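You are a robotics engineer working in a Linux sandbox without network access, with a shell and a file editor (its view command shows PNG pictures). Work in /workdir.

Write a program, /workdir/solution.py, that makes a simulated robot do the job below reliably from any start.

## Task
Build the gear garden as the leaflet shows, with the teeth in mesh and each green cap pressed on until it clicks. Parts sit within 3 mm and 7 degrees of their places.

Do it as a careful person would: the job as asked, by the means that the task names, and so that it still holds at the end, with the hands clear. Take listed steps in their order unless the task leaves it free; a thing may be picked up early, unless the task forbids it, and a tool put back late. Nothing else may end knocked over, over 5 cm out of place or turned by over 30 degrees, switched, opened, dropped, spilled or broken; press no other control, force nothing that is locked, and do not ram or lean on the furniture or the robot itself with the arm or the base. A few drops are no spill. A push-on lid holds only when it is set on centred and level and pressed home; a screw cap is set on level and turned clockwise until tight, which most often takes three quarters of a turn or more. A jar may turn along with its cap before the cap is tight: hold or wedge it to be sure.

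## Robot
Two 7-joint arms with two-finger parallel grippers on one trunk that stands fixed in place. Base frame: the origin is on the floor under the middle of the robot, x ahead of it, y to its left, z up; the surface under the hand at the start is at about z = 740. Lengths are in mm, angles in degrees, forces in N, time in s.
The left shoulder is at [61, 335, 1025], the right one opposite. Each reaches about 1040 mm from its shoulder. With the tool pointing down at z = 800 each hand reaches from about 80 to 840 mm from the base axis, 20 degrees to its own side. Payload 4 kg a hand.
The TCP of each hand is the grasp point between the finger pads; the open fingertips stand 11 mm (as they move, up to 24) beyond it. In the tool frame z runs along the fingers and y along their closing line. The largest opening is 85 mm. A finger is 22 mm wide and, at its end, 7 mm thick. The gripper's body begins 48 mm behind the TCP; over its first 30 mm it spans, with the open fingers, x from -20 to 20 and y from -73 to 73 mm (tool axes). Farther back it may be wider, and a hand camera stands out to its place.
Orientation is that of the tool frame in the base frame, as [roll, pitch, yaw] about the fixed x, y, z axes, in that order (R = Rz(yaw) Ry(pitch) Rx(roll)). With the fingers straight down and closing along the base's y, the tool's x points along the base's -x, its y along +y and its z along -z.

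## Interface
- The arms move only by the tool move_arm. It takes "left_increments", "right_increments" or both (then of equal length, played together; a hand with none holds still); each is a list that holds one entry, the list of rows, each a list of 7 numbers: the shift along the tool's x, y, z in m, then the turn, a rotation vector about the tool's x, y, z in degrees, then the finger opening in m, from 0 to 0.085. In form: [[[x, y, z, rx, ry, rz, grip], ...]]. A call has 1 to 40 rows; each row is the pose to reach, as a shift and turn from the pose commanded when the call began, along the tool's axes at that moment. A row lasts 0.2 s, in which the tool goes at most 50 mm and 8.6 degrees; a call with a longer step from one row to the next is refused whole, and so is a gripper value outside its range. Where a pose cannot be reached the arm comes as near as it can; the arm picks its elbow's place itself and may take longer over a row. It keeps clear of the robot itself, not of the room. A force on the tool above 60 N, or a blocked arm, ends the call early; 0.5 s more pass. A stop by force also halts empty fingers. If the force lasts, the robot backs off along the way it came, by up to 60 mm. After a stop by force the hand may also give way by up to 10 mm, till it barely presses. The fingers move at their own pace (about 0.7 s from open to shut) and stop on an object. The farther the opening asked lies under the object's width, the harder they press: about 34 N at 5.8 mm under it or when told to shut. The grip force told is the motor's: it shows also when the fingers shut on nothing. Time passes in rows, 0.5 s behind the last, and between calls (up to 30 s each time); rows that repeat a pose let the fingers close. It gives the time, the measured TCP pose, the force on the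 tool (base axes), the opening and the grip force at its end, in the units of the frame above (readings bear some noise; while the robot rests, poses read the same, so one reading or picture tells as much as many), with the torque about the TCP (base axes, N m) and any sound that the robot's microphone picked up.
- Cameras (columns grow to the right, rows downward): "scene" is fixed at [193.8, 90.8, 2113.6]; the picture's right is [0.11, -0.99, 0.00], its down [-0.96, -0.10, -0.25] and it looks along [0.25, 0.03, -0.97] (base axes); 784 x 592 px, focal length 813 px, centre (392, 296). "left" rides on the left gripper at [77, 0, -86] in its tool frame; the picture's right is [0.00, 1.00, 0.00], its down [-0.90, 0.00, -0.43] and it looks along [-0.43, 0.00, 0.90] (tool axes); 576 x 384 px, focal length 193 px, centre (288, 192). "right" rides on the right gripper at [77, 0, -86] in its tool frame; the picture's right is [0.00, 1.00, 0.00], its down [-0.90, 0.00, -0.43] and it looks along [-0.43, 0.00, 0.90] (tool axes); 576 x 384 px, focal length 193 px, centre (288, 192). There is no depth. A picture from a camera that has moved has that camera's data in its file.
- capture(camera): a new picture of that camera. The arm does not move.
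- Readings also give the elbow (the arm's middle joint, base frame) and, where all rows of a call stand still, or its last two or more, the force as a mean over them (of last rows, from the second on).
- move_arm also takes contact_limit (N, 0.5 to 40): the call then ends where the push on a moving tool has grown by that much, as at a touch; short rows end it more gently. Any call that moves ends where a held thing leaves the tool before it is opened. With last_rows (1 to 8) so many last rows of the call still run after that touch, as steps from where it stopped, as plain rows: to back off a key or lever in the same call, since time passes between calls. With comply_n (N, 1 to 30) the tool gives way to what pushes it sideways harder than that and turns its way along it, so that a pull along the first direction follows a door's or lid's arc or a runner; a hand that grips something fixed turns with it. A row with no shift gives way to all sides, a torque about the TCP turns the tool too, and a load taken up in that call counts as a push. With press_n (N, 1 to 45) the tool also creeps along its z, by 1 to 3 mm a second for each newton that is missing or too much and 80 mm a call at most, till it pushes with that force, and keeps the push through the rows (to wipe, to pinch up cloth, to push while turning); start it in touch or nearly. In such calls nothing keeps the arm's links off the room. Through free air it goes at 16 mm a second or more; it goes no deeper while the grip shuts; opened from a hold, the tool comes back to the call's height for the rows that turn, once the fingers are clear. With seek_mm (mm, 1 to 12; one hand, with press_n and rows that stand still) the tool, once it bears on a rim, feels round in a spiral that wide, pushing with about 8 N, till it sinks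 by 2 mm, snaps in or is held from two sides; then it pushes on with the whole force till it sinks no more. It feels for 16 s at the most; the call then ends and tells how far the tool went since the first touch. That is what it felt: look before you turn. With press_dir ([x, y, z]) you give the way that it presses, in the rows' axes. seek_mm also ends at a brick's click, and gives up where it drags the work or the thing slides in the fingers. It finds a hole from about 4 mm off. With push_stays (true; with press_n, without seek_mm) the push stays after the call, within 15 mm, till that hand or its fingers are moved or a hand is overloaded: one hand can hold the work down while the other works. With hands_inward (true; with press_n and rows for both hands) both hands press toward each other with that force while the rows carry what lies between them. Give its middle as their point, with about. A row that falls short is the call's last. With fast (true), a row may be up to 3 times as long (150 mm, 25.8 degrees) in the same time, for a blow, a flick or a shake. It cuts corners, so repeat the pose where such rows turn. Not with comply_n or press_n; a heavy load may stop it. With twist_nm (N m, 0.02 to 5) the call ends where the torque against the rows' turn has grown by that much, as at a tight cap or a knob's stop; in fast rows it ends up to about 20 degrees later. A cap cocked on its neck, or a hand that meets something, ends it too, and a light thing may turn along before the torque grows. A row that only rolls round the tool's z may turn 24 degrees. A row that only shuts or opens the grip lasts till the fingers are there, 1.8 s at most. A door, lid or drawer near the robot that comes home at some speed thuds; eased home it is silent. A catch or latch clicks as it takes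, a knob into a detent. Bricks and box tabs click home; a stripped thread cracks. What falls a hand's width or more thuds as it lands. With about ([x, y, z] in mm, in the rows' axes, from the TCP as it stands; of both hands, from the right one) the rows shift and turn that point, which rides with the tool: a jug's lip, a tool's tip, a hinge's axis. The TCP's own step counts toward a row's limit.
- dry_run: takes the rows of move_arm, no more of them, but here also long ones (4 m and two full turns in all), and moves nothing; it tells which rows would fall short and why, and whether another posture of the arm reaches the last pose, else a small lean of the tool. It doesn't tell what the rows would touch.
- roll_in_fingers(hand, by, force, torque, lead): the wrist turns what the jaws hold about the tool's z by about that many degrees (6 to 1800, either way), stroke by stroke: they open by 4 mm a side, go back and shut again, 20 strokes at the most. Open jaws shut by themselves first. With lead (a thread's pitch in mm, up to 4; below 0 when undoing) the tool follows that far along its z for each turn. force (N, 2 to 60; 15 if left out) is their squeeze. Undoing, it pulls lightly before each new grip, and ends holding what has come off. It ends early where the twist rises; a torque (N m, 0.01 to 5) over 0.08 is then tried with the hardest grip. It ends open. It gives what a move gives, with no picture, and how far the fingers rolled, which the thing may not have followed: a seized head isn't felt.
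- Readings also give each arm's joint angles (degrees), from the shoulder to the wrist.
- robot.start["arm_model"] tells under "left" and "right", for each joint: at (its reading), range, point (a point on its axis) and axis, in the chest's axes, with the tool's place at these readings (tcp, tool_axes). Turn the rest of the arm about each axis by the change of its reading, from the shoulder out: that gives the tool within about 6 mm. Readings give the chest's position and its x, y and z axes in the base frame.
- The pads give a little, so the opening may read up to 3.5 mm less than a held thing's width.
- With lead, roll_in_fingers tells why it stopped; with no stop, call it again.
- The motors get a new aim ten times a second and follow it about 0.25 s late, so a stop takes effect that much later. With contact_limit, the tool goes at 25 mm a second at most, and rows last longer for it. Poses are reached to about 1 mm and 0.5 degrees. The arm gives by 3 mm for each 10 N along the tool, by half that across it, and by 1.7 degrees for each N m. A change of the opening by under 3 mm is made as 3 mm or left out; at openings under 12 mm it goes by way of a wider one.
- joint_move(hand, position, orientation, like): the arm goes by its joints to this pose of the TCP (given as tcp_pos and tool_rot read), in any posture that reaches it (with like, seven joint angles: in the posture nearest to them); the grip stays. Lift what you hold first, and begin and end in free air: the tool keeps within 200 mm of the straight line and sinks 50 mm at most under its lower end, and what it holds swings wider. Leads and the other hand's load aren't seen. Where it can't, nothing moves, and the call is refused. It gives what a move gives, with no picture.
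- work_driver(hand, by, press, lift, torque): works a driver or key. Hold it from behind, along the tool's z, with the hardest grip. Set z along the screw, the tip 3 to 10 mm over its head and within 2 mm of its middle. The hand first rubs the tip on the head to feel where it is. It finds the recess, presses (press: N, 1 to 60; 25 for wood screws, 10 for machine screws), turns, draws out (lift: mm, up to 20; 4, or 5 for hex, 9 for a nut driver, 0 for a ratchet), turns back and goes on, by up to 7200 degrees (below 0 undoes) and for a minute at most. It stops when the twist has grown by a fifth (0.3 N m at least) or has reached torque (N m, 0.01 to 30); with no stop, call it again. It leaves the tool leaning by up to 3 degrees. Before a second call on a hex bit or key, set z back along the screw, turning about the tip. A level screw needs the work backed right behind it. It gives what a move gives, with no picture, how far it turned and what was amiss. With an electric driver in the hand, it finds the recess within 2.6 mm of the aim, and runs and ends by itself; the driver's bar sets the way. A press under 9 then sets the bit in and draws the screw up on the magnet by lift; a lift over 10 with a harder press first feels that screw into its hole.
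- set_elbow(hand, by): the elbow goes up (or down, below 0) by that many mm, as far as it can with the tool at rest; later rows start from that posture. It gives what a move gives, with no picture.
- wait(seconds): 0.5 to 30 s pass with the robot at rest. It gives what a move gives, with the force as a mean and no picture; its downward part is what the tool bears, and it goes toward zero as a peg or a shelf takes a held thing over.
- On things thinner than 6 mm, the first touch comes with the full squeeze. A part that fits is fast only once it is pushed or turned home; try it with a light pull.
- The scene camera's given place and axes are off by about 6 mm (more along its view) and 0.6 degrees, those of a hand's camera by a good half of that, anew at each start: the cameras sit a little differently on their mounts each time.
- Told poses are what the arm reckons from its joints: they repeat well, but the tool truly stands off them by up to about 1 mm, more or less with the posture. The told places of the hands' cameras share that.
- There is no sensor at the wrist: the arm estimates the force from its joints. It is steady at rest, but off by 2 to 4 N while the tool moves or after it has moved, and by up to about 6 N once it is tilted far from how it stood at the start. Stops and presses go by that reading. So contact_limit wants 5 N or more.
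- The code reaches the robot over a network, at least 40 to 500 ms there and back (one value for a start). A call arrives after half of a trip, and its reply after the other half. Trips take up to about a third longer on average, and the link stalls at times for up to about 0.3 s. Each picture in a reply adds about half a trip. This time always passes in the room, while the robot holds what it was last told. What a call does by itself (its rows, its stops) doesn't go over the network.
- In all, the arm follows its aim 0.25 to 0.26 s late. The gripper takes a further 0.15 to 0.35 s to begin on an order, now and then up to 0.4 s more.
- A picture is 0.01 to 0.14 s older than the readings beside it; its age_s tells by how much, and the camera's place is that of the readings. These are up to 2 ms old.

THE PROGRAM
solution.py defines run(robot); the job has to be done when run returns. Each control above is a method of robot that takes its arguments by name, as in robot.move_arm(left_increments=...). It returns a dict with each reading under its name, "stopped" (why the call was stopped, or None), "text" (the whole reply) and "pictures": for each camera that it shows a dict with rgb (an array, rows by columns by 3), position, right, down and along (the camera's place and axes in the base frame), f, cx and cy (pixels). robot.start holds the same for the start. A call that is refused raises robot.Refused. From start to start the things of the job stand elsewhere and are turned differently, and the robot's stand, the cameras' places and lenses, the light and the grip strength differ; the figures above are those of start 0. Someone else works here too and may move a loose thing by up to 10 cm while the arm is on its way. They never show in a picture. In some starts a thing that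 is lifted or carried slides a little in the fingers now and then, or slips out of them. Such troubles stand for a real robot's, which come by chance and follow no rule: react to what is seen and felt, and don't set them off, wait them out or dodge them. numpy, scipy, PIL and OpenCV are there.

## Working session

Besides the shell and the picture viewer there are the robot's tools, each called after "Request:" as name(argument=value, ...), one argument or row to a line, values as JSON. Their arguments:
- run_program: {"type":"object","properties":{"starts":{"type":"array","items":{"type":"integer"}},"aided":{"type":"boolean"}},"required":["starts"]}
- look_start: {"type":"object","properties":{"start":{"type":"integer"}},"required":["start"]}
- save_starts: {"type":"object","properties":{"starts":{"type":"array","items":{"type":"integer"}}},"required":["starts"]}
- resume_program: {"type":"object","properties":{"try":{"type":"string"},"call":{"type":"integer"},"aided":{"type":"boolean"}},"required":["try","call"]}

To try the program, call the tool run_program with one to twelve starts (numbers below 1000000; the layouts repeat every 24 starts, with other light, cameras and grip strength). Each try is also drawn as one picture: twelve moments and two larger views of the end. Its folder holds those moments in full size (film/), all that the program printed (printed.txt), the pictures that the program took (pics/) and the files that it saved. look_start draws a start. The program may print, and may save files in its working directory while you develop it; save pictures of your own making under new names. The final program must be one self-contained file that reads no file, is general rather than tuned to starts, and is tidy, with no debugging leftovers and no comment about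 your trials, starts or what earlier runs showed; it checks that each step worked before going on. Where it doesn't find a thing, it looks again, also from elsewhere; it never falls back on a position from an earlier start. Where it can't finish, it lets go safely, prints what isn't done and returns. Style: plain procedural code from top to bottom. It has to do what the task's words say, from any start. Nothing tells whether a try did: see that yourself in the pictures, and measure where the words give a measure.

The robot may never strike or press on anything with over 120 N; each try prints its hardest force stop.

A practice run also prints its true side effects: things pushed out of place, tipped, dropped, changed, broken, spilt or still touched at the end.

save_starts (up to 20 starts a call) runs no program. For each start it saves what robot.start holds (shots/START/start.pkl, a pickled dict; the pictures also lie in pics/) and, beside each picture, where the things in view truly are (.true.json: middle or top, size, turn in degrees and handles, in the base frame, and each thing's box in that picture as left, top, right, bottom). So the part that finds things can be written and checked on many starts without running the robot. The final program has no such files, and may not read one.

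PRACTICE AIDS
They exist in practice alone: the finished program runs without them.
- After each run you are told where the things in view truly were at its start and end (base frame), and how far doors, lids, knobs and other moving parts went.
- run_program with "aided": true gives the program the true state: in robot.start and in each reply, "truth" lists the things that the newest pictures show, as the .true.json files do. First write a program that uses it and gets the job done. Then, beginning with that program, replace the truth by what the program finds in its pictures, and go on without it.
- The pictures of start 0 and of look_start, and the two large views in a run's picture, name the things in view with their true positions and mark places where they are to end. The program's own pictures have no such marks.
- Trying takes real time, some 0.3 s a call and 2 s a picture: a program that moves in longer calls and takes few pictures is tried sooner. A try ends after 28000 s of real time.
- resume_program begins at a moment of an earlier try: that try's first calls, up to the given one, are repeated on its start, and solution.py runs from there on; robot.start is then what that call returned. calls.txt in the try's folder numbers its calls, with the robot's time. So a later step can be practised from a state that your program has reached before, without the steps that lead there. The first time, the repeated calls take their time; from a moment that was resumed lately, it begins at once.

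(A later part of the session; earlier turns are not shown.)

```bash
cd /workdir && cat src/h_plan.py
```

```text
# ---------------------------------------------------------------- choosing how to move a part

def box_points(low, high, pitch):
    ticks = [np.linspace(a, b, int(np.ceil((b - a) / pitch)) + 1) for a, b in zip(low, high)]
    points = np.stack(np.meshgrid(*ticks), -1).reshape(-1, 3)
    return points[np.any((points == low) | (points == high), 1)]


@cache
def hand_points(closed, opened):
    """Points on the fingers as they sweep between two openings and, wider apart, on the rest of the hand."""
    tip, half = tip_depth(closed), opened / 2
    finger = np.concatenate([box_points((-width, closed / 2, tip - back), (width, half + thickness, tip - front), 2.5)
                             for width, thickness, front, back in FINGER_BLOCKS])
    links = [((-20, -min(half + thickness, 73), tip - back), (20, min(half + thickness, 73), tip - front))
             for thickness, front, back in ((28, 37, 46), (38, 46, 72))]
    body = np.concatenate([box_points(low, high, 8.0) for low, high in (*links, *HAND_BOXES)])
    return np.concatenate([finger, finger * [1, -1, 1]]), body


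def widened(heights, by):
    shape = cv2.MORPH_ELLIPSE if by < 10 else cv2.MORPH_RECT
    return cv2.dilate(heights, cv2.getStructuringElement(shape, (2 * by + 1, 2 * by + 1)))


def distance_from(taken):
    return cv2.distanceTransform((~taken).astype(np.uint8), cv2.DIST_L2, 5)


def room_without(parts, at_a_pinch=False):
    """For the fingers and for the rest of the hand: levels to stay above, each with the cost of going under it."""
    heights = height_map(without=parts)
    fingers = [(0, -1, np.inf), (1, 0.8, 5)] if at_a_pinch else [(1, 0.8, np.inf)]
    body = [(5, 1, np.inf), (8, 3, 5)] if at_a_pinch else [(8, 3, np.inf)]
    return [[(widened(heights, by) + over, cost) for by, over, cost in margins]
            for margins in (fingers + [(3, 0.8, 2), (5, 2.5, 0.6)], body + [(10, 8, 1), (14, 14, 0.6)])]


def is_clear(pose):
    """Whether a hand in this pose keeps well off the tall things."""
    points = pose[0] + hand_points(0.0, 85.0)[1] @ pose[1].T
    return "tall" not in state or bool(np.all(points[:, 2] > state["tall"][map_cells(points)]))


def crowding(pose, closed, opened, room):
    total = 0.0
    for points, levels in zip(hand_points(closed, opened), room):
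        points = pose[0] + points @ pose[1].T
        points = points[points[:, 2] < state["table"] + LEAFLET_HEIGHT]
        cells = map_cells(points)
        for heights, cost in levels[::-1]:
            if np.all(points[:, 2] > heights[cells]):
                break
            total += cost
        if total == np.inf:
            break
    return total


def side_grasp(kind, pitch, aside, margin):
    """The tool pose at that angle to a part's axis that has the most of the axis between the pads, and how much that is.

    The fingers' corners stay the margin away from the end that the part stands on."""
    width, _, low, high = HOLD[kind]
    axes, corner = tool_axes(0, pitch), 11 * abs(np.sin(np.radians(pitch))) + margin
    if abs(pitch) < 85 or kind == "axle":
        levels = np.arange(low + corner * (0.8 if kind == "daisy" else 1), high + 12, 0.5)
    else:
        levels = np.arange(HEIGHT[kind] - corner * (abs(pitch) > 95), -5, -0.5)
    tips = levels[:, None] * UP + [aside, 0, 0]
    on_pad = (np.arange(low + 0.25, high, 0.5)[:, None] * UP - tips[:, None]) @ axes
    grip = np.clip(np.minimum(11 - abs(on_pad[..., 0]), -on_pad[..., 2]) / 3, 0, 1).sum(1) / 2
    return (tips[grip > grip.max() - 0.01].mean(0) - tip_depth(width) * axes[:, 2], axes), grip.max()


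def makeshift_grasps(kind):
    """Ways to take a part from an awkward spot: the daisy slantwise, a cap by its ends, an axle by collar, tip or peg."""
    ways, anywhere = [], (0, 3, -3, 6, -6)
    for side in (1, -1):
        for pitch in (15, 22, 30, 38) * (kind == "daisy"):
            axes, width = tool_axes(0, side * pitch), HOLD[kind][0]
            yield 5 + pitch / 8, pitch, (axes @ [11 * side, 0, -tip_depth(width)] + [-9 * side, 0, 1.5], axes), width
        if kind == "cap":
            ways.append((90, turn([90 * side, 0, 0]) @ TOOL_DOWN, HEIGHT[kind] / 2, HEIGHT[kind], anywhere))
        if kind == "axle":
            ways += [(pitch, tool_axes(0, side * pitch), height, width, asides) for pitches, height, width, asides in (
                (range(75, 146, 10), COLLAR_TOP - 2, 2 * COLLAR_RADIUS, anywhere),
                (range(75, 106, 10), 46.5, 6.0, [8.5 * side]), (range(85, 126, 10), 6.0, 7.8, [-8.5 * side]))
                for pitch in pitches]
    for pitch, axes, height, width, asides in ways:
        for depth, aside in product((7, 4.5, 2.5), asides):
            pose = UP * height + axes @ [aside, 0, depth - tip_depth(width)], axes
            yield 4 + abs(aside) / 6 + 10 / depth, pitch, pose, width


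def tooth_grasp(kind, pitch, side, margin):
    """The tool pose that pinches the two teeth beside a gear's x axis; a positive pitch leans the hand over the gear."""
    width, _, low, high = HOLD[kind]
    lean = turn([0, -pitch, 0])
    tip = 11 * lean[:, 0] + UP * (low + margin + 22 * max(-lean[2, 0], 0))
    tip[0] += PINCH_AT[kind] + (high - low - margin) * max(np.tan(np.radians(pitch)), 0)
    return tip + tip_depth(width) * lean[:, 2], lean @ tool_axes(side)


@cache
def grasps(kind):
    """Ways to hold a part, the cheapest first: cost, angle to its axis, tool pose in its frame, width between the pads."""
    if kind in PINCH_AT:
        return sorted(((1 + max(pitch / 10, -pitch / 4) + margin + 3 * (side == 0), abs(pitch),
                        tooth_grasp(kind, pitch, side, margin), HOLD[kind][0])
                       for pitch, side, margin in product(range(-20, 26, 5), (0, 180), (0, 2))), key=lambda grasp: grasp[0])
    limit, found = dict(axle=100, cap=180, daisy=10)[kind], []
    for pitch, aside in product(range(-limit, limit + 1, 5), np.arange(-7.5, 7.6, 1.5) if kind in PROFILE else [0.0]):
        if kind == "axle":
            margins = (0, 6, 12) if abs(pitch) > 85 else (0,)
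        else:
            margins = (0, 2, 4) if kind == "daisy" else (2.5, 0.5) if 30 < abs(pitch) < 85 else (3, 1)
        for rank, margin in enumerate(margins):
            pose, grip = side_grasp(kind, pitch, aside, margin)
            if grip > (5.5 if kind == "axle" else 3.2):
                cost = abs(pitch) / (40 if kind in PROFILE else 15) + 12 / grip + abs(aside) / 12 + 1.2 * rank
                found.append((cost, abs(pitch), pose, HOLD[kind][0]))
    return sorted(found + list(makeshift_grasps(kind)), key=lambda grasp: grasp[0])


def spins(angles):
    return Rotation.from_euler("z", np.reshape(angles, (-1, 1)), degrees=True).as_matrix()


@cache
def grasp_spins(kind):
    """The turns about its axis from which a part may be taken: with two teeth to a side, away from the knob, or any."""
    if kind in PROFILE:
        return spins(np.arange(0, 360, 10))
    gaps = (np.arange(TEETH[kind]) + 0.5) * 360 / TEETH[kind]
    return spins(gaps[abs(gaps - 180) < 110] if kind == "red" else gaps)


def squared_up(kind, pose):
    """A turned part's pose with its y axis level; the spin about its own axis means nothing."""
    if kind not in PROFILE:
        return pose
    return pose[0], turn(UP * heading(pose[1][:, 2])) @ turn([0, tilt_of(pose), 0])


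def pose_costs(hand, poses, lift):
    """How awkward it is for the arm to come down to each of these poses from that much higher."""
    effort = np.maximum(strain(hand, poses), strain(hand, raised(poses, lift)))
    lean = np.degrees(np.arccos(np.clip(-poses[1][:, 2, 2], -1, 1)))
    roll = np.degrees(np.arcsin(np.clip(abs(poses[1][:, 2, 1]), 0, 1)))
    change = np.sqrt(np.maximum(3 - np.sum(poses[1] * state[hand]["aim"][1], (1, 2)), 0))
    costs = 2.5 * effort ** 2 + lean / 50 + roll / 5 + abs(posture(hand, poses)[2]) / 400 + change / 6
    for position, axes in state[hand]["shunned"]:
        costs += 4 * ((np.linalg.norm(poses[0] - position, axis=1) < 30) & (np.sum(poses[1] * axes, (1, 2)) > 2.8))
    return np.where((effort < 1) & (lean < 72) & (roll < 17), costs, np.inf)


def best_pose(hand, kind, targets, turns, grasp, width, room, limit=np.inf):
    """The cheapest tool pose that holds a part at one of the targets, turned about its axis in one of the ways.

    Gives its cost, the pose, the opening that clears the part and the target's number; or None."""
    axes = np.concatenate([target[1] @ turns for target in targets])
    poses = compose((np.repeat([target[0] for target in targets], len(turns), 0), axes), grasp)
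    bottom = min(min(target[0][2], centre_of(kind, target)[2] - 10) for target in targets)
    costs = pose_costs(hand, poses, state["table"] + TRAVEL_HEIGHT - bottom)
    best = None
    for i in np.argsort(costs):
        pose = poses[0][i], poses[1][i]
        for play, most_roll, extra in ((5.0, 0.3, 0.0), (3.2, 0.15, 1.0), (1.8, 0.05, 3.0)):
            if costs[i] + extra < limit and abs(pose[1][2, 1]) < most_roll:
                cost = costs[i] + extra + crowding(pose, width, width + 2 * play, room)
                if cost < limit and is_clear(pose):
                    best, limit = dict(cost=cost, pose=pose, opening=width + 2 * play, target=i // len(turns)), cost
    return best


def best_place(hand, kind, goal, grasp, width, room, limit=np.inf):
    """A goal has poses, which are given in the board's frame, and the turns that a part may have in them."""
    targets = [compose(state["board"], pose) for pose in goal["poses"]]
    return best_pose(hand, kind, targets, goal["turns"], grasp, width, room, limit)


def failures_at(place, hands=HANDS):
    """How often work has gone wrong with a part at this place."""
    return sum(hand in hands and np.linalg.norm(place - where) < 15 for hand, where in state["failures"])


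def best_plan(kind, pose, goal, room, picks, limit=np.inf):
    """The best hand and grasp for taking a part from its pose to the goal, or None. `picks` remembers the grasps tried."""
    pose, best = squared_up(kind, pose), None
    tilt, tilt_after = tilt_of(pose), tilt_of(goal["poses"][0])
    for hand in HANDS:
        extra = 0.4 * (hand != state["busy"]) + min(1.5 * failures_at(centre_of(kind, pose), [hand]), 4)
        for number, (cost, pitch, grasp, width) in enumerate(grasps(kind)):
            cost += extra
            if cost >= limit:
                break
            if abs(pitch - tilt) > MOST_LEAN[kind] or abs(pitch - tilt_after) > MOST_LEAN[kind]:
                continue
            if (hand, number) not in picks:
                picks[hand, number] = best_pose(hand, kind, [pose], grasp_spins(kind), grasp, width, room)
            pick = picks[hand, number]
            if pick and cost + pick["cost"] < limit:
                held = compose(invert(pose), pick["pose"])
                place = best_place(hand, kind, goal, held, width, room, limit - cost - pick["cost"])
                if place:
                    limit = cost + pick["cost"] + place["cost"]
                    best = dict(cost=limit, hand=hand, goal=goal, width=width, grasp=held, pick=pick, place=place)
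    return best


def seated(kind):
    return [part for part in state["parts"] if part["kind"] == kind and part["hole"] is not None]


def loose(kind):
    return [part for part in state["parts"] if part["kind"] == kind and part["hole"] is None]


def meshing_yaw(kind):
    """The turn on the board at which a gear's teeth fall between those of its neighbour; None for the first gear."""
    hole = GEAR_ON_HOLE.index(kind)
    for other in (part for name in GEAR_ON_HOLE for part in seated(name) if abs(part["hole"] - hole) == 1):
        line = heading(HOLES[hole] - HOLES[other["hole"]])
        phase = wrap(heading(state["board"][1].T @ other["pose"][1][:, 0]) - line, 360 / TEETH[other["kind"]])
        return line + 180 + (180 - phase * TEETH[other["kind"]]) / TEETH[kind]
    return None


def seat_pose(kind, hole, yaw=0.0):
    return np.array([*HOLES[hole], SEAT_LEVEL[kind]]), turn(UP * yaw)


def seat_goal(kind):
    """The places on the board that are still open to this kind of part."""
    holes = range(len(HOLES)) if kind in PROFILE else [GEAR_ON_HOLE.index("blue" if kind == "daisy" else kind)]
    holes = [hole for hole in holes if all(part["hole"] != hole for part in seated(kind))]
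    yaw = meshing_yaw(kind) if kind in GEAR_ON_HOLE else None
    return dict(holes=holes, poses=[seat_pose(kind, hole, yaw or 0.0) for hole in holes],
                turns=spins(np.arange(0, 360, 10 if yaw is None else 360 / TEETH[kind])))


def free_spots(part):
    """Level places on the mat or the table with the most room round them."""
    heights = height_map(without=[part])
    table, middle = state["table"], state["board"][0]
    ground = height_map(with_parts=False)
    free = distance_from((heights > ground + 1) | (ground > table + MAT_HEIGHT + 1))
    radius = radius_of(part["kind"]) + 22
    even = widened(ground, int(radius)) + widened(-ground, int(radius)) < 1
    points = grid_points(middle[:2] - [215, 350], middle[:2] + [150, 350], 0, 5.0).reshape(-1, 3)
    points[:, 2] = ground[map_cells(points)]
    points = points[even[map_cells(points)] & (free[map_cells(points)] > radius)]
    merit = np.minimum(free[map_cells(points)], 95) - np.linalg.norm(points - part["pose"][0], axis=1) / 15
    spots = []
    for point in points[np.argsort(-merit)]:
        if len(spots) < 5 and all(np.linalg.norm(point - spot) > 70 for spot in spots):
            spots.append(point)
    return spots


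def spot_goal(kind, spots, tilt, yaws=(0,)):
    """Ways to set a part down on the free spots, on its foot or on its side."""
    poses = []
    for spot in spots:
        for yaw in yaws:
            axes = turn(UP * yaw) @ turn([0, tilt, 0])
            rest = -np.min((surface(kind) - UP * HEIGHT[kind] / 2) @ axes[2])
            poses.append(compose(invert(state["board"]), pose_about(kind, spot + UP * rest, axes)))
    return dict(holes=None, poses=poses, turns=spins(np.arange(0, 360, 180 if tilt == SELF_RIGHTING_TILT else 10)))


def plan_by_stages(part, room, picks):
    """A plan that sets the part down on a free spot, so that it can be taken better from there."""
    kind, spots = part["kind"], free_spots(part)
    if not spots:
        return None
    toppled_cap = kind == "cap" and tilt_of(part["pose"]) > 30
    standing = spot_goal(kind, spots, SELF_RIGHTING_TILT, range(0, 360, 20)) if toppled_cap else spot_goal(kind, spots, 0)
    plan = best_plan(kind, part["pose"], standing, room, picks)
    if kind not in PROFILE or plan and (tilt_of(part["pose"]) < 30 or toppled_cap and plan["cost"] < 13):
        return plan
    onward, plans = seat_goal(kind) if kind == "axle" else standing, []
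    for spot in spots:
        for yaw in range(0, 360, 30):
            lying = spot_goal(kind, [spot], LYING_TILT[kind], [yaw])
            first = best_plan(kind, part["pose"], lying, room, picks)
            then = first and best_plan(kind, compose(state["board"], lying["poses"][0]), onward, room, {}, 12)
            if then:
                plans.append((first["cost"] + then["cost"], first))
        if plans:
            return min(plans, key=lambda entry: entry[0])[1]
    return plan


def loose_neighbours(part, within):
    """The other loose parts near a part, the nearest first."""
    others = [other for other in state["parts"] if other is not part and other["hole"] is None]
    others = [other for other in others if np.linalg.norm(middle_of(other) - middle_of(part)) < within]
    return sorted(others, key=lambda other: np.linalg.norm(middle_of(other) - middle_of(part)))


def in_the_way_of(part):
    """The other loose parts that leave less than a finger's room round a part."""
    return [other for other in loose_neighbours(part, 100)
            if cdist(points_on(part, 37)[:, :2], points_on(other, 37)[:, :2]).min() < 27]


def covers_seat(part, kind):
    """Whether a loose part lies where one of that kind is to go."""
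    seats = hole_places(state["board"])[seat_goal(kind)["holes"], :2]
    return bool(np.any(cdist(points_on(part, 37)[:, :2], seats) < radius_of(kind) + 3))


def plan_for(part, clearing):
    """How to bring a part to its seat or, failing a good way to do that, a stage nearer to it; or just out of the way."""
    kind, room, picks, direct = part["kind"], room_without([part]), {}, None
    if not clearing and (kind != "cap" or tilt_of(part["pose"]) < 30):
        direct = best_plan(kind, part["pose"], seat_goal(kind), room, picks)
    plan = direct if direct and direct["cost"] < 13 else plan_by_stages(part, room, picks) or direct
    return plan and dict(plan, part=part, clearing=clearing)
```

```bash
cd /workdir && cat src/i_look.py
```

```text
# ---------------------------------------------------------------- getting about

def load_points(hand, pose):
    """Points on the hand's load if the hand were in that pose."""
    load = state[hand]["load"]
    position, axes = compose(pose, invert(load["grasp"]))
    return position + surface(load["part"]["kind"])[::11] @ axes.T


def aloft(hand, pose):
    """The pose, lifted if need be so that the hand and its load pass over all the parts."""
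    lowest = pose[0][2] + min(np.min(points @ pose[1][2]) for points in hand_points(0.0, 85.0))
    if state[hand]["load"]:
        lowest = min(lowest, load_points(hand, pose)[:, 2].min())
    return raised(pose, max(0.0, state["table"] + TRAVEL_HEIGHT - lowest))


def eased(hand, pose, most_twist):
    """An upright pose near the given one that is easy for the arm."""
    shoulder = state[hand]["shoulder"]
    outward = heading(pose[0] - shoulder)
    position = shoulder + level(outward) * np.clip(np.linalg.norm((pose[0] - shoulder)[:2]), 430, 560)
    side = outward - np.clip(posture(hand, pose)[2], -most_twist, most_twist)
    return aloft(hand, (position + UP * (pose[0][2] - shoulder[2]), tool_axes(side)))


def ways_between(hand, start, goal):
    """Ways from one pose to another over the parts and clear of the leaflet, the most direct first."""
    start, goal = aloft(hand, start), aloft(hand, goal)
    most = max(1.0, strain(hand, start) + 0.1, strain(hand, goal) + 0.1)
    for stops in ([], [eased(hand, goal, 120)], [eased(hand, start, 120), eased(hand, goal, 120)],
                  [eased(hand, start, 0), eased(hand, goal, 0)]):
        way = [start]
        for stop in stops + [goal]:
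            leg = path_between(hand, way[-1], posture(hand, way[-1])[2], stop, 40.0, 7.5)[0]
            way += [aloft(hand, pose) for pose in leg]
        if all(strain(hand, pose) < most and is_clear(pose) for pose in way[1:]):
            yield way


def rise(hand):
    pose = aloft(hand, state[hand]["aim"])
    if pose[0][2] > state[hand]["aim"][0][2] + 1:
        move(hand, raised(state[hand]["aim"], min(15.0, pose[0][2] - state[hand]["aim"][0][2])), pose, step=20.0)


def way_to(hand, goal):
    """Parks the other hand, lifts this one and gives a way to the goal that the arm can follow; or None."""
    if state["busy"] != hand:
        park(state["busy"])
        state["busy"] = hand
    rise(hand)
    return next((way[1:] for way in ways_between(hand, state[hand]["aim"], goal) if can_follow(hand, way)), None)


def travel(hand, goal, grip=None):
    """Takes the hand to the pose or, if that is low, to travelling height above it."""
    way = way_to(hand, goal)
    if not way:
        raise Trouble("the %s hand has no way to its goal" % hand)
    move(hand, *way, grip=grip)


def park(hand):
    """Takes an empty hand out of the way and straightens out its arm."""
    way = way_to(hand, rest_pose(hand))
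    move(hand, *way or [raised(eased(hand, state[hand]["aim"], 175), 120)], grip=85.0)
    reset_posture(hand)


# ---------------------------------------------------------------- looking

def view_from(hand, pose):
    travel(hand, pose, grip=None if state[hand]["load"] else 85.0)
    state[hand]["last_view"] = take_view(hand)
    return state[hand]["last_view"]


def survey_pose(hand, place, height):
    """A pose that has the camera over a place, leaning outwards as far as the reach calls for; or None.

    Near the shoulder the hand is turned sideways, so that it does not hide what lies under the arm."""
    line = (place - state[hand]["shoulder"]) * [1, 1, 0]
    near, far = np.linalg.norm(line) < 450, place[0] > state["board"][0][0] + 100
    side = heading(line) - 80 * near * state[hand]["side"]
    for shift, lean in product(range(0, 160, 20), range(25 if far else 10, 45, 5)):
        spot = place + (shift if near else -shift) * unit(line)
        pose = aloft(hand, camera_pose([*spot[:2], state["table"]], side, lean, height))
        if strain(hand, pose) < 0.8 and is_clear(pose):
            return pose
    return None


def survey(places, height=SURVEY_HEIGHT):
    """Pictures from over these places, each by the hand on that side."""
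    views = []
    for hand in sorted(HANDS, key=lambda hand: hand != state["busy"]):
        for place in places:
            pose = hand_near(place) == hand and survey_pose(hand, place, height)
            if pose and way_to(hand, pose):
                views.append(view_from(hand, pose))
    return views


def table_places(shift=0.0):
    """Places all over the work area, in an order that makes a short tour."""
    rows = (410, 290, 170, 50, -70, -190, -300, -410)
    return [state["board"][0] + [x - shift, y + shift * np.sign(y), 0]
            for i, y in enumerate(rows) for x in (-175, -20, 135)[::1 if i % 2 else -1]]


def survey_anew():
    """Pictures of the whole work area, each time from other places than the times before."""
    shift, height = FURTHER_SURVEYS[state["surveys"] % len(FURTHER_SURVEYS)]
    state["surveys"] += 1
    return survey(table_places(shift), height)


def survey_outskirts():
    """Pictures from all round the work area, which also show how far the table is bare there."""
    shift, height = FURTHER_SURVEYS[state["surveys"] % len(FURTHER_SURVEYS)]
    views = survey([state["board"][0] + [x, side * (y - shift / 2), 0] for side in (1, -1) for x, y in OUTSKIRTS], height)
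    find_heaps(views)
    return views


def viewpoints(hand, target, axes):
    """Poses with these tool axes from which the camera sees a place, each with the way from the place to the camera."""
    ahead, load = level(camera_side(axes)), state[hand]["load"]
    ring, options = target + circle(12 if load else 30, 0, 12), []
    for x, y in grid_points((-100, -60), (61, 61), 0, 20.0).reshape(-1, 3)[:, :2]:
        pose = aloft(hand, (target + x * ahead + y * np.cross(UP, ahead), axes))
        view = place_camera(dict(state[hand]["last_view"], tool=pose, gap=gap_of(hand) if load else 85.0), state[hand]["mount"])
        if in_sight(view, ring).all() and strain(hand, pose) < 0.97 and is_clear(pose):
            if not load or cdist(project(view, load_points(hand, pose)), project(view, ring)).min() > 6:
                options.append((pose, view["at"] - target))
    return options


def look_poses(hand, target, axes):
    """Two poses with these tool axes that show a place well and from different sides; or None."""
    options = viewpoints(hand, target, axes)
    pairs = [(min(angle_between(a[1], b[1]), 36) - (np.linalg.norm(a[1]) + np.linalg.norm(b[1])) / 5, a[0], b[0])
             for i, a in enumerate(options) for b in options[:i] if angle_between(a[1], b[1]) > 17]
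    if not pairs:
        return None
    return sorted(max(pairs, key=lambda pair: pair[0])[1:], key=lambda pose: np.linalg.norm(pose[0] - state[hand]["aim"][0]))


def looking_axes(hand, target):
    return [tool_axes(heading(target - state[hand]["shoulder"]), lean) for lean in (0, 15, 30, 45)]


def look(hand, target, axes):
    """Two close pictures of a place, if possible with the tool turned as it will be for the work there."""
    for turned in [axes] + looking_axes(hand, target):
        poses = look_poses(hand, target, turned)
        if poses and all(way_to(hand, pose) for pose in poses):
            return [view_from(hand, pose) for pose in poses]
    raise Trouble("the %s hand cannot get a look" % hand)


# ---------------------------------------------------------------- keeping track of the parts

def is_known(part):
    return any(part is other for other in state["parts"])


def forget(part):
    state["lost_at"].append(middle_of(part))
    state["parts"] = [other for other in state["parts"] if other is not part]


def missing(kind, spare=0):
    return max(0, BUILDING_ORDER.count(kind) + spare - sum(part["kind"] == kind for part in state["parts"]))


def is_in_a_gear(place):
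    return any(np.linalg.norm(place - middle_of(part)) < MODULE * TEETH[kind] / 2 + 3 for kind in TEETH for part in loose(kind))


def add_parts(kind, places, views, count):
    """Adds up to that many parts that are seen near these places, the clearest first; gives where one showed but faintly."""
    ground, heights = height_map(with_parts=False), height_map()
    taken, faint = [middle_of(part) for part in state["parts"] if part["kind"] == kind], []
    count += len(taken)
    for support, pose in sorted((part_near(kind, place, views, ground, heights, taken) for place in places),
                                key=lambda fit: -fit[0]):
        if support < 0.7 * ENOUGH[kind] or len(taken) == count:
            break
        centre = centre_of(kind, pose)
        if not is_in_a_gear(centre) and all(np.linalg.norm((centre - other)[:2]) > 12 for other in taken + faint):
            (taken if support > ENOUGH[kind] else faint).append(centre)
            if support > ENOUGH[kind]:
                state["parts"].append(dict(kind=kind, pose=pose, hole=None, support=support, clicked=False))
    return [(kind, place) for place in faint[:3]]


def find_parts(views, doubted=None):
    """Adds the missing parts that these pictures show to the known ones, and gives the faint hints of further ones.

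    Of a doubted kind it looks for one more than is missing."""
    eyes, hints = np.array([view["at"][:2] for view in views]), []
    low, high = eyes.min(0) - 140, eyes.max(0) + 140

    def in_range(places):
        return [place for place in places if np.all((low < place[:2]) & (place[:2] < high))]

    for kind in (*GEAR_ON_HOLE, "daisy", "cap", "axle"):
        spare = int(kind == doubted)
        if missing(kind, spare):
            ground = height_map(with_parts=False)
            places = [place for place in seeds(views, kind, low, high)
                      if ground[map_cells(place)] < state["table"] + 38 and not is_in_a_gear(place)]
            perches = state["rack_holes"] if kind == "axle" else [middle_of(axle) for axle in seated("axle") if kind in TEETH]
            places = places[:4 + len(views) + 5 * missing(kind, spare)] + in_range(perches)
            hints += add_parts(kind, places, views, missing(kind, spare))
        if missing(kind, spare):
            huddled = [middle_of(part) + 22 * level(angle) for part in loose(kind) for angle in (45, 135, 225, 315)]
            hints += add_parts(kind, in_range(huddled), views, missing(kind, spare))
    return hints


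def refit(part, views):
    """Brings a part's pose up to date; tells whether the pictures bear it out."""
    kind = part["kind"]
    heights = height_map(without=[part] + seated("axle") * (kind != "axle"))
    pose, support = refine(kind, part["pose"], views, heights)
    support = credit(kind, pose, support, views, heights)
    if kind in PROFILE and part["hole"] is None and support < ENOUGH[kind] + 0.15:
        taken = [middle_of(other) for other in state["parts"] if other is not part]
        afresh = part_near(kind, middle_of(part), views, height_map(with_parts=False), heights, taken)
        support, pose = max((support, pose), afresh, key=lambda fit: fit[0])
    if support < 0.85 * ENOUGH[kind]:
        return False
    part.update(pose=pose, support=support)
    return True


def is_on_seat(part, hole):
    off = middle_of(part) - centre_of(part["kind"], compose(state["board"], seat_pose(part["kind"], hole)))
    lowest = -2.7 if part["kind"] in GEAR_ON_HOLE else -6
    return np.linalg.norm(off[:2]) < 3.0 and lowest < off[2] < 2.8 and tilt_of(part["pose"]) < 7


def note_seated():
    """Counts the loose parts that are seen on an open seat as seated, and drops those that must be mistakes."""
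    for part in [part for part in state["parts"] if part["hole"] is None]:
        part["hole"] = next((hole for hole in seat_goal(part["kind"])["holes"] if is_on_seat(part, hole)), None)
        if part["hole"] is not None and part["kind"] in PROFILE:
            part["pose"] = compose(state["board"], seat_pose(part["kind"], part["hole"]))
    state["parts"] = [part for part in state["parts"] if part["hole"] is not None or seat_goal(part["kind"])["holes"]]


def review(part, views):
    """Checks a part and the loose ones round it against new pictures, and finds those that have moved a little."""
    for other in [part] + loose_neighbours(part, 100):
        ring = middle_of(other) + circle(15, 0, 16)
        if (other is part or all(in_sight(view, ring).all() for view in views)) and not refit(other, views):
            forget(other)
    find_parts(views, part["kind"] if part["kind"] in PROFILE and failures_at(middle_of(part)) else None)
    note_seated()
    if not any(map(missing, BUILDING_ORDER)):
        state["lost_at"] = []


def hand_near(place):
    return "left" if place[1] > state["board"][0][1] - 130 else "right"


def close_views(place):
    """Close pictures of a place by whichever hand can get them; none if neither can."""
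    for hand in sorted(HANDS, key=lambda hand: hand != hand_near(place)):
        if any(look_poses(hand, place, axes) for axes in looking_axes(hand, place)):
            return look(hand, place, tool_axes(0))
    return []


def look_again(part):
    views = close_views(middle_of(part)) if is_known(part) else []
    if views:
        review(part, views)


def search(views, doubted=None):
    """Finds the missing parts in pictures from high up, and looks from close by at whatever showed poorly."""
    count = len(state["parts"])
    hints = find_parts(views, doubted) if views else []
    for part in [part for part in state["parts"][count:] if part["support"] < ENOUGH[part["kind"]] + 0.1]:
        look_again(part)
    for kind, place in hints:
        if missing(kind, kind == doubted):
            add_parts(kind, [place], close_views(place), 1)


def search_for_another(kind):
    """Looks all over the table for one more of a kind, in case one of those known is a mistake."""
    search(survey_anew(), kind)


def still_seated(part, views):
    pose = part["pose"]
    if refit(part, views) and is_on_seat(part, part["hole"]):
        return True
    part["pose"] = pose
    return False


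def look_on_seat(kind, hole, views):
    """Adds a part that has come to be on this seat unnoticed."""
    middle = centre_of(kind, compose(state["board"], seat_pose(kind, hole)))
    there = [part for part in loose(kind) if np.linalg.norm(middle_of(part) - middle) < 12]
    heights = height_map(without=seated("axle") + there)
    support, pose = part_near(kind, middle, views, height_map(with_parts=False), heights, [])
    part = dict(kind=kind, pose=pose, hole=None, support=support, clicked=False)
    if support > ENOUGH[kind] + 0.05 and is_on_seat(part, hole):
        state["parts"] = [other for other in state["parts"] if not any(other is known for known in there)] + [part]
        note_seated()


def inspect_board():
    """Looks at each stack from the top down, till a part is seen on its seat; those that are not count as lost."""
    for hole, place in enumerate(hole_places(state["board"])):
        stack, kind = [part for part in state["parts"] if part["hole"] == hole], next_kind()
        looks = cache(lambda side: look("left", place + 25 * UP, tool_axes(side)))
        if kind and hole in seat_goal(kind)["holes"]:
            look_on_seat(kind, hole, looks(0))
        for part in sorted(stack, key=lambda part: -SEAT_LEVEL[part["kind"]]):
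            if any(still_seated(part, looks(side)) for side in (0, 70, -70)):
                break
            forget(part)


def take_stock():
    """Looks for whatever is missing: round the places where it was lost, then all over the table."""
    for place in state["lost_at"][:-4:-1]:
        if any(map(missing, BUILDING_ORDER)):
            search(survey([place + [x, y, 0] for x, y in ((0, 0), (70, -70), (-70, -70), (-70, 70), (70, 70))]))
    for further_survey in (survey_anew, survey_outskirts, survey_anew):
        if any(map(missing, BUILDING_ORDER)):
            search(further_survey())
    state["lost_at"] = []
    note_seated()


def locate_board():
    for y in (120, 330, -60, 480):
        view = view_from("left", camera_pose([620, y, state["table"]], 0, 15, 400))
        board = find_board(view, state["table"] + MAT_HEIGHT + BOARD_HEIGHT)
        if board:
            return board
    raise Trouble("the board was not found")


def calibration_views(hand, board):
    """Pictures of the board's holes from many sides."""
    target = hole_places(board)[slice(1, 5) if hand == "left" else slice(4, 6)].mean(0)
    outward, views = heading(target - state[hand]["shoulder"]), []
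    for side, lean, height in CALIBRATION_POSES:
        ahead = height * np.tan(np.radians(18 - lean))
        poses = [camera_pose(target - back * level(outward), outward + side, lean, height, ahead) for back in range(0, 200, 10)]
        poses = [pose for pose in poses if posture(hand, aloft(hand, pose))[0] < 700]
        views += [view_from(hand, pose) for pose in poses[:1]]
    return views


def set_right(hand):
    """Calibrates a hand's camera and arm by the board's holes; gives pictures of that hand's side of the table."""
    for _ in range(2):
        close = calibration_views(hand, state["board"])
        views = survey([place for place in table_places() if hand_near(place) == hand])
        if calibrate(hand, close + views, state["board"]):
            return views
    raise Trouble("the %s camera could not be set right by the board" % hand)


def get_bearings():
    """Finds the board, sets both hand cameras right, and finds everything else."""
    for hand in HANDS:
        reset_posture(hand)
    state["board"] = locate_board()
    views = [state["left"]["last_view"]] + set_right("left") + set_right("right")
    views = [make_view(view["hand"], view["picture"], view["told"], view["gap"]) for view in views]
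    find_blocks(views)
    find_heaps(views)
    ground = height_map(with_parts=False)
    state["tall"] = widened(ground * (ground > state["table"] + TRAVEL_HEIGHT), 20)
    search(views[1:])
    take_stock()
```

```bash
cd /workdir && cat src/j_work.py
```

```text
# ---------------------------------------------------------------- handling the parts

def shun(hand, pose):
    state[hand]["shunned"].append(pose)


def next_plan(kind):
    """A plan for one of the loose parts of this kind, or for one in their way; toppled ones go first, while there is room."""
    parts = sorted(loose(kind), key=lambda part: (failures_at(middle_of(part)) // 2, not covers_seat(part, kind),
                                                  tilt_of(part["pose"]) < 30, middle_of(part)[1]))
    strays = [part for part in state["parts"] if part["kind"] != kind and part["hole"] is None and covers_seat(part, kind)]
    options = [(part, True) for part in strays] + [(part, False) for part in parts]
    options += [(other, True) for part in parts for other in in_the_way_of(part)]
    return next(filter(None, (plan_for(*option) for option in options)), None)


def fingertip_pose(place, room):
    """A hand and a pose that put its shut fingertips on a place, from straight above if possible; or two times None."""
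    for lean, hand in product((0, 20, -20), HANDS):
        axes = tool_axes(0, lean)
        found = best_pose(hand, "cap", [(place, np.eye(3))], grasp_spins("cap"), (-tip_depth(0) * axes[:, 2], axes), 0.0, room)
        if found:
            return hand, found["pose"]
    return None, None


def draw_aside(part):
    """Draws a lying part towards free room with the shut fingertips on top of it; tells whether a hand could do that."""
    if not is_known(part) or part["kind"] not in PROFILE or tilt_of(part["pose"]) < 30:
        return False
    points = points_on(part, 7)
    free = np.minimum(distance_from(height_map(without=[part]) > points[:, 2].min() + 4), 25)
    way = max(circle(1, 0, 0.4), key=lambda way: sum(free[map_cells(points + by * way)].mean() for by in (8, 16, 24)))
    hand, pose = fingertip_pose(points[points[:, 2].argmax()] - 4 * way, room_without([part]))
    if not hand:
        return False
    travel(hand, pose, grip=0.0)
    lower(hand, raised(pose, -6), 1.5)
    position, axes = raised(state[hand]["aim"], -1.2)
    send(hand, path_through(hand, [(position, axes), (position + 36 * way, axes)], 4.0, 4.0), False, contact_limit=15.0)
    rise(hand)
    look_again(part)
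    return True


def can_carry_out(plan):
    """Tries the whole plan in thought, and shuns the pose that the arm could not reach."""
    hand, poses, start = plan["hand"], [], state[plan["hand"]]["aim"]
    for stage in (plan["pick"], plan["place"]):
        above = raised(aloft(hand, stage["pose"]), 15)
        ways = (poses + way + [stage["pose"]] * 2 for way in ways_between(hand, start, above))
        poses, start = next((way for way in ways if can_follow(hand, way)), None), above
        if poses is None:
            shun(hand, stage["pose"])
            return False
    return True


def checked_plan(kind):
    """Plans, looks at the part closely with the hand that is to take it, and plans again till both agree.

    Gives None if the look shows that a part of this kind is on its seat already."""
    count, plan = len(seated(kind)), next_plan(kind)
    for looks in range(6):
        if not plan:
            break
        part, hand, axes = plan["part"], plan["hand"], plan["pick"]["pose"][1]
        state["at_work"] = hand, middle_of(part)
        review(part, look(hand, middle_of(part), axes))
        searched = bool(state["lost_at"])
        if searched:
            take_stock()
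        if len(seated(kind)) > count:
            return None
        for _ in range(4):
            plan = is_known(part) and plan_for(part, plan["clearing"]) or next_plan(kind)
            if searched or not plan or plan["part"] is not part or plan["hand"] != hand:
                break
            if not looks and np.linalg.norm(turn_vector(plan["pick"]["pose"][1] @ axes.T)) > 50:
                break
            if can_carry_out(plan):
                return plan
    for part in loose(kind):
        look_again(part)
    take_stock()
    for hand in HANDS:
        state[hand]["shunned"] = []
    if not next_plan(kind):
        any(map(draw_aside, sorted(loose(kind), key=lambda part: -points_on(part)[:, 2].max())))
    raise Trouble("no way was found to fetch the %s" % NAMES[kind])


def is_holding(hand):
    return squeeze_of(hand) > 2 and abs(gap_of(hand) - state[hand]["load"]["width"]) < 3.5


def pick_up(plan):
    part, hand, pose = plan["part"], plan["hand"], plan["pick"]["pose"]
    kind = part["kind"]
    near = pose[0] + 22 * (part["pose"][1][:, 2] if kind in TEETH else UP), pose[1]
    travel(hand, near, grip=plan["pick"]["opening"])
    if lower(hand, near, 5.0) < 3:
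        heights = height_map(without=[part])
        seen, support = fit_pose(kind, part["pose"], [take_view(hand)], heights, (2.5, 1.5), (3, 3, 0.2, 1, 1, 3))
        if support < 0.6 * ENOUGH[kind] or np.linalg.norm(seen[0] - part["pose"][0]) > 2.5:
            raise Trouble("the %s is not where it was" % NAMES[kind])
    if lower(hand, pose) > 1.8:
        shun(hand, pose)
        raise Trouble("the %s hand touched something on its way to the %s" % (hand, NAMES[kind]))
    set_grip(hand, HOLD[kind][1])
    grasp = compose(invert(squared_up(kind, part["pose"])), measured(hand))
    off_middle = (middle_of(part) - measured(hand)[0]) @ pose[1][:, 1]
    state[hand]["load"] = dict(part=part, grasp=(grasp[0] + off_middle * grasp[1][:, 1], grasp[1]), width=plan["width"],
                               taken=dict(plan["pick"], pose=measured(hand)))
    if not is_holding(hand) or gap_of(hand) < LEAST_PINCH.get(kind, 0.0):
        state[hand]["load"] = None
        set_grip(hand, plan["pick"]["opening"])
        shun(hand, pose)
        raise Trouble("the %s hand did not get a firm hold of the %s" % (hand, NAMES[kind]))
    if kind == "daisy":
        # The daisy's stand and its peg stay behind.
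        foot, square = part["pose"][0], np.array([[1, 1], [1, -1], [-1, -1], [-1, 1]])
        state["blocks"] += [(foot[:2] + half * square, foot[2] + top) for half, top in ((12, -1), (4, 15))]
    rise(hand)


def check_load(hand, view, least=0.0):
    """Sees how the part lies in the fingers; tells whether its foot has shifted by more than the least that counts."""
    load, axes = state[hand]["load"], view["tool"][1]
    kind = load["part"]["kind"]
    if not is_holding(hand):
        raise Trouble("the %s hand has lost its load" % hand)
    expected = compose(view["tool"], invert(load["grasp"]))
    middle = centre_of(kind, expected)
    aside = np.cross(axes[:, 1], unit(middle - view["at"]))
    pinch = view["tool"][0] + (tip_depth(load["width"]) - 5) * axes[:, 2]
    leeway, fits = (1.5, 1.5 if kind in PINCH_AT else 0.3, 1.5, 0.5, 3, 4), []
    for across, pivot in product(range(-10, 11, 2), (0, -8, 8, -16, 16)):
        slid = compose((pinch + across * aside, turn(pivot * axes[:, 1])), (expected[0] - pinch, expected[1]))
        pose, support = fit_pose(kind, slid, [view], None, (2.0, 1.5, 1.25), leeway, axes)
        fits.append((pose, support - 0.03 * bool(across) - bool(pivot) * (0.25 if kind == "cap" else 0.15)))
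    pose, support = max(fits, key=lambda fit: fit[1])
    shifted = support > 0.8 * ENOUGH[kind] and np.linalg.norm(pose[0] - expected[0]) > least
    if shifted:
        load["grasp"] = compose(invert(pose), view["tool"])
    return shifted


def seat_offset(hand, kind, hole, view):
    """How far the seat lies off its reckoned place, as the arm sees it in its present posture."""
    board = state["board"]
    if kind == "axle":
        place = hole_places(board)[hole]
        pixel = find_hole(view, place, -board[1][:, 0], 4)
        return None if pixel is None else on_plane(view, pixel, place[2]) - place
    below = "axle" if kind in GEAR_ON_HOLE else GEAR_ON_HOLE[hole]
    part = next(part for part in seated(below) if part["hole"] == hole)
    pose = compose(board, seat_pose(below, hole))[0], turn(UP * heading(part["pose"][1][:, 0]))
    heights = height_map(without=[part, state[hand]["load"]["part"]])
    seen, support = fit_pose(below, pose, [view], heights, leeway=(2, 2, 0.01, 0.01, 0.01, 4))
    return seen[0] - pose[0] if support > ENOUGH[below] else None


def let_go(hand, opening):
    load = state[hand]["load"]
    if state["reply"]["stopped"]:
        send(hand, [raised(state[hand]["aim"], 1.0)] * 2, False)
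    load["part"]["pose"] = compose(measured(hand), invert(load["grasp"]))
    state[hand]["load"] = None
    set_grip(hand, opening)
    rise(hand)


def place_for_load(hand, goal, room):
    load = state[hand]["load"]
    place = best_place(hand, load["part"]["kind"], goal, load["grasp"], load["width"], room)
    if not place:
        raise Trouble("there is no way to set the %s down" % NAMES[load["part"]["kind"]])
    return place


def line_up(hand, goal, room):
    """Looks at the load and at its seat, takes it over the seat and gives the place to which the hand has to come down."""
    kind, place = state[hand]["load"]["part"]["kind"], place_for_load(hand, goal, room)
    hole, seat = goal["holes"][place["target"]], goal["poses"][place["target"]]
    target = compose(state["board"], seat)[0]
    options = viewpoints(hand, target + UP * LEAST_MISS[kind], place["pose"][1])
    view = view_from(hand, min(options, default=[place["pose"]],
                               key=lambda option: angle_between(option[1], UP) + np.linalg.norm(option[0][0] - target) / 8)[0])
    check_load(hand, view)
    offset = seat_offset(hand, kind, hole, view) if options else None
    for _ in range(4):
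        place = place_for_load(hand, dict(goal, poses=[seat]), room)
        pose = place["pose"] if offset is None else (place["pose"][0] + offset, place["pose"][1])
        travel(hand, pose)
        if kind in GEAR_ON_HOLE:
            lower(hand, raised(pose, GEAR_OVER_TIP), 5.0)
        view = take_view(hand)
        if not check_load(hand, view, 1.0):
            break
    return dict(place, pose=pose, seen=offset is not None, view=view)


def lower_anew(hand, pose, short):
    """Lifts a load that has stopped that far short of its seat, and lowers it to another pose; gives how short it stops."""
    clear = max(short, LEAST_MISS[state[hand]["load"]["part"]["kind"]]) + 3
    return lower(hand, pose, 2.0, [raised(state[hand]["aim"], clear - short), raised(pose, clear)])


def work_in(hand, pose):
    """Lowers the load onto its seat, with light touches here and there if it misses; tells whether it went on."""
    enough = max(3.3, LEAST_MISS[state[hand]["load"]["part"]["kind"]] - 5)
    short = lower(hand, pose)
    for shift in SHIFTS:
        if short > enough and is_holding(hand):
            short = lower_anew(hand, (pose[0] + turn(UP * camera_side(pose[1])) @ [*shift, 0], pose[1]), short)
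    return short <= enough and is_holding(hand)


def has_tipped(hand, before):
    """Whether the gear in the fingers shows its paint quite differently from how it did in an earlier picture."""
    kind, view = state[hand]["load"]["part"]["kind"], take_view(hand)
    hull = cv2.convexHull(project(view, load_points(hand, view["tool"])).astype(np.int32))
    near = cv2.fillConvexPoly(np.zeros(view["rgb"].shape[:2], np.uint8), hull, 1) > 0
    then, now = painted(before, kind)[near], painted(view, kind)[near]
    return np.sum(then & now) < 0.5 * np.sum(then | now)


def mesh_in(hand, pose, view):
    """Lowers a gear onto its axle, turning it a little if it lands on its neighbour's teeth; tells whether it went on.

    A gear that misses the shaft tips up in the fingers under less force than a touch."""
    load = state[hand]["load"]
    foot, short = compose(pose, invert(load["grasp"]))[0], lower(hand, pose)
    for teeth in TOOTH_TURNS:
        if 5 < short < GEAR_BODY + 5 and is_holding(hand):
            spin = turn(UP * teeth * 360 / TEETH[load["part"]["kind"]])
            short = lower_anew(hand, (foot + spin @ (pose[0] - foot), spin @ pose[1]), short)
    return short <= 5 and is_holding(hand) and not has_tipped(hand, view)


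def put_on_seat(hand, goal, room):
    """Sets the load on one of the goal's seats and lets go.

    A second go is only made if the seat is still to be seen, and never with a gear, which is better taken afresh."""
    kind, place = state[hand]["load"]["part"]["kind"], line_up(hand, goal, room)
    if kind in GEAR_ON_HOLE:
        is_on = mesh_in(hand, raised(place["pose"], 0.3), place["view"])
    elif not (is_on := work_in(hand, raised(place["pose"], 0.3))):
        place = line_up(hand, goal, room)
        is_on = place["seen"] and work_in(hand, raised(place["pose"], 0.3))
    if not is_on:
        raise Trouble("the %s would not go on its seat" % NAMES[kind])
    let_go(hand, place["opening"])


def put_aside(hand, goal, room):
    """Sets the load down on one of the goal's free spots; a part that leans but a little then rights itself."""
    part, place = state[hand]["load"]["part"], place_for_load(hand, goal, room)
    travel(hand, place["pose"])
    if lower(hand, raised(place["pose"], -0.7)) > 12:
        raise Trouble("the spot for the %s is not free" % NAMES[part["kind"]])
    let_go(hand, place["opening"])
    if tilt_of(part["pose"]) < 30:
        part["pose"] = part["pose"][0], turn(swing(part["pose"][1][:, 2], UP)) @ part["pose"][1]


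def has_clicked():
    return state["heard"].rfind("snap") > state["heard"].rfind("pop")


def bring(kind):
    """Moves one part of this kind to its seat, or a stage nearer to it, and looks at the outcome."""
    plan = checked_plan(kind)
    if not plan:
        return
    part, hand, count = plan["part"], plan["hand"], len(seated(kind))
    if failures_at(middle_of(part)) % 4 == 3 and draw_aside(part):
        raise Trouble("the %s lay awkwardly and has been drawn aside" % NAMES[part["kind"]])
    pick_up(plan)
    room = room_without([part], at_a_pinch=True)
    if not plan["goal"]["holes"]:
        return put_aside(hand, plan["goal"], room)
    state["heard"] = ""
    put_on_seat(hand, plan["goal"], room)
    part["clicked"] = has_clicked()
    views = look(hand, middle_of(part), state[hand]["aim"][1])
    review(part, views)
    if len(seated(kind)) == count:
        look_again(part)
    if len(seated(kind)) == count:
        inspect_board()
        raise Trouble("the %s is not on its seat" % NAMES[kind])
    for gear in (gear for name in GEAR_ON_HOLE for gear in seated(name) if kind in GEAR_ON_HOLE and name != kind):
        still_seated(gear, views)


def recover():
    """Frees the busy hand: a load goes back to where it was taken from, a lost one is looked for."""
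    hand = state["busy"]
    load = state[hand]["load"]
    if load and is_holding(hand):
        travel(hand, load["taken"]["pose"])
        lower(hand, load["taken"]["pose"])
        shun(hand, load["taken"]["pose"])
        let_go(hand, load["taken"]["opening"])
    elif load:
        load["part"]["pose"] = compose(measured(hand), invert(load["grasp"]))
        forget(load["part"])
        state[hand]["load"] = None
    park(hand)
    if state["lost_at"]:
        take_stock()
    if load:
        inspect_board()


def press_cap(cap):
    """Presses a cap down with the shut fingertips, harder and harder till it clicks."""
    top, room = UP * (HEIGHT["cap"] + tip_depth(0)), room_without([cap] + seated("axle"))
    goal = dict(poses=[seat_pose("cap", cap["hole"])], turns=spins(np.arange(0, 360, 10)))
    options = [(hand, best_place(hand, "cap", goal, (top, TOOL_DOWN), 0.0, room)) for hand in HANDS]
    hand, place = next((option for option in options if option[1]), (None, None))
    if not place:
        raise Trouble("a cap cannot be reached from above")
    travel(hand, place["pose"], grip=0.0)
    state["heard"] = ""
    lower(hand, raised(place["pose"], -2), 1.5)
    for force in PRESSING_FORCES:
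        over_middle = np.r_[place["pose"][0][:2], state[hand]["aim"][0][2]], state[hand]["aim"][1]
        send(hand, [over_middle] * 5, False, press_n=force)
        if has_clicked():
            break
    cap["clicked"] = has_clicked()
    send(hand, path_through(hand, [raised(state[hand]["aim"], 8 + ARM_GIVE * force)], 15.0, 8.0), True)
    rise(hand)
    if not cap["clicked"]:
        raise Trouble("a cap has not clicked")


# ---------------------------------------------------------------- the job

def attempt(work, *arguments):
    """Does a step; if it goes wrong, gets the hands free and the scene known again."""
    state["at_work"] = None
    try:
        return work(*arguments)
    except SETBACKS as trouble:
        print("Setback:", trouble)
        state["failures"] += filter(None, [state["at_work"]])
    for _ in range(3):
        try:
            return recover()
        except SETBACKS as trouble:
            print("Setback:", trouble)
    raise Trouble("the hands could not be freed")


def next_kind():
    """The first kind of part, in the leaflet's order, that is not all in place."""
    return next((kind for kind in BUILDING_ORDER if len(seated(kind)) < BUILDING_ORDER.count(kind)), None)


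def build():
    """Places the parts and presses the caps home, then looks it all over and makes good what is amiss."""
    tries = Counter()
    for _ in range(3):
        while kind := next_kind():
            tries[kind, len(seated(kind))] += 1 if loose(kind) else 3
            if tries[kind, len(seated(kind))] > MOST_TRIES:
                break
            if tries[kind, len(seated(kind))] == MOST_TRIES // 2:
                attempt(search_for_another, kind)
            attempt(bring, kind)
        for cap in 2 * sorted(seated("cap"), key=lambda cap: -cap["hole"]):
            if not cap["clicked"]:
                attempt(press_cap, cap)
        if next_kind():
            return
        attempt(inspect_board)
        attempt(take_stock)
        if not next_kind() and all(cap["clicked"] for cap in seated("cap")):
            return


def report():
    undone = ["%s (%d not in place)" % (NAMES[kind], BUILDING_ORDER.count(kind) - len(seated(kind)))
              for kind in dict.fromkeys(BUILDING_ORDER) if len(seated(kind)) < BUILDING_ORDER.count(kind)]
    undone += ["cap on hole %d (no click heard)" % (cap["hole"] + 1) for cap in seated("cap") if not cap["clicked"]]
    print("Not done: " + ", ".join(undone) if undone else "The gear garden is built.")


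def clear_hands():
    """Sets down whatever is still held, right where the hand is, and takes the hand away."""
    hand = state["busy"]
    if state[hand]["load"] and is_holding(hand):
        lower(hand, raised(state[hand]["aim"], state["table"] - load_points(hand, state[hand]["aim"])[:, 2].min()))
        let_go(hand, state[hand]["load"]["width"] + 10)
    state[hand]["load"] = None
    park(hand)


def run(robot):
    begin(robot)
    try:
        get_bearings()
        build()
    except SETBACKS as trouble:
        print("Giving up:", trouble)
    try:
        clear_hands()
    except SETBACKS as trouble:
        print("The hand could not be parked:", trouble)
    report()
```

```bash
cd /workdir/dev && cat x9.py && cat mkresume.py && ls ../runs | tail -12
```

```text
def scatter(kind,places):
    for x,y in places:
        hand='right' if y<0 else 'left'; state['busy']==hand or (park(state['busy']),state.update(busy=hand))
        spot=np.array([x,y,state['table']])
        for part in sorted(loose(kind),key=tilt_of_part):
            review(part,look(hand,middle_of(part),tool_axes(0))); room=room_without([part]); pose=squared_up(kind,part['pose'])
            c,_,g,w=next(g for g in grasps(kind) if g[1]==0); pick=best_pose(hand,kind,[pose],grasp_spins(kind),g,w,room)
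            if pick: break
        pick_up(dict(part=part,hand=hand,pick=pick,width=w))
        out=heading(spot-state[hand]['shoulder']); O=[]
        for side in range(0,360,20):
            for lean in (50,-50):
                p=(spot,tool_axes(side,lean)); L=load_points(hand,p); low=min(L[:,2].min(),(p[0]+hand_points(20.,34.)[0]@p[1].T)[:,2].min(),(p[0]+hand_points(20.,34.)[1]@p[1].T)[:,2].min()-8)
                p=(spot+np.r_[spot[:2]-L.mean(0)[:2],state['table']+3-low],p[1])
                if is_clear(p): O.append((max(strain(hand,p),strain(hand,aloft(hand,p))),p))
        p=min(O,key=lambda o:o[0])[1]; travel(hand,p); lower(hand,p); let_go(hand,34.); take_view(hand)
        log('SCATTERED',x,y,[(t['centre'],t['tilt']) for t in _T['t'] if _kind(t)==kind and np.linalg.norm(np.array(t['centre'])-spot)<150]); state['parts']=[q for q in state['parts'] if q is not part]
    park(state['busy'])
def tilt_of_part(p): return tilt_of(p['pose'])
def experiment():
    mk=lambda k,h,y=0: dict(kind=k,pose=compose(state['board'],seat_pose(k,h,y)),hole=h,support=.8,clicked=False)
    state['parts']=[mk('axle',h) for h in range(6)]+[mk(k,h,y) for h,(k,y) in enumerate(zip(GEAR_ON_HOLE,(-108,40,112,40,126,-34)))]+[mk('daisy',2,-40)]+[mk('cap',h) for h in range(3,6)]
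    search(survey([np.array([x,y,760.]) for x,y in ((630,-75),(700,-50),(770,-40))]))
    scatter('cap',[(545,-335),(860,-240)])
    build(); clear_hands(); report()
"mkresume.py RUN VIEW EXP : solution.py that takes up the state of a traced run at that view and calls EXP's experiment()"
import sys,pickle,glob,base64,zlib
run,n,exp=sys.argv[1],int(sys.argv[2]),sys.argv[3]
d=pickle.load(open(glob.glob('/workdir/runs/%s*/trace.pkl'%run)[0],'rb')); v=d['views'][n-1]
blob=base64.b64encode(zlib.compress(pickle.dumps(dict(start=d['start'],arms=d['arms'],blocks=d['blocks'],heaps=d['heaps'],parts=v['parts'],load=v['load'],hand=v['hand'])))).decode()
src=''.join(open(f).read() for f in sorted(glob.glob('/workdir/src/*.py')))+open('/workdir/dev/trace.py').read()
src+='''
import base64,zlib,types
def _run(robot):
    d=pickle.loads(zlib.decompress(base64.b64decode(%r)))
    begin(types.SimpleNamespace(start=d['start'])); state['robot']=robot
    state['reply']=robot.wait(seconds=0.5)
    state.update(heaps=d['heaps'].astype(np.float32),parts=d['parts'],blocks=d['blocks'],busy=d['hand'],board=d['arms']['left']['board']); state['table']=state['board'][0][2]-31
    ground=height_map(with_parts=False); state['tall']=widened(ground*(ground>state['table']+TRAVEL_HEIGHT),20)
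    for h in HANDS:
        state[h].update({k:d['arms'][h][k] for k in ('mount','offsets','gains')}); state[h].update(aim=measured(h),trust=0,grip=85.0 if gap_of(h)>80 else gap_of(h))
        state[h]['last_view']=take_view(h)
    if d['load']:
        h=d['hand']; l=d['load']; at=compose(measured(h),invert(l['grasp']))
        part=min(loose(l['kind']),key=lambda p:np.linalg.norm(p['pose'][0]-at[0]))
        state[h].update(grip=HOLD[l['kind']][1],load=dict(l,part=part,taken=dict(pose=compose(part['pose'],l['grasp']),opening=l['width']+10)))
    experiment()
def truth(kind,hand='left'):
    take_view(hand); return [(t['centre'],t['tilt'],t['yaw']) for t in _T['t'] if _kind(t)==kind]
'''%blob+open(exp).read()
open('/workdir/solution.py','w').write(src)
042_start2402
042_start2404
042_start2405
042_start2409
042_start2410
042_start2413
042_start2419
043_start2402
044_start2402
045_start2405
046_start2405
047_start2405
```

```bash
cd /workdir/dev && sed -i "s/scatter('cap',\[(545,-335),(860,-240)\])/scatter('cap',[(545,-335)])/" x9.py && python mkresume.py 042_start2405 40 x9.py && tail -3 ../solution.py
```

```text
    search(survey([np.array([x,y,760.]) for x,y in ((630,-75),(700,-50),(770,-40))]))
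    scatter('cap',[(545,-335)])
    build(); clear_hands(); report()
```

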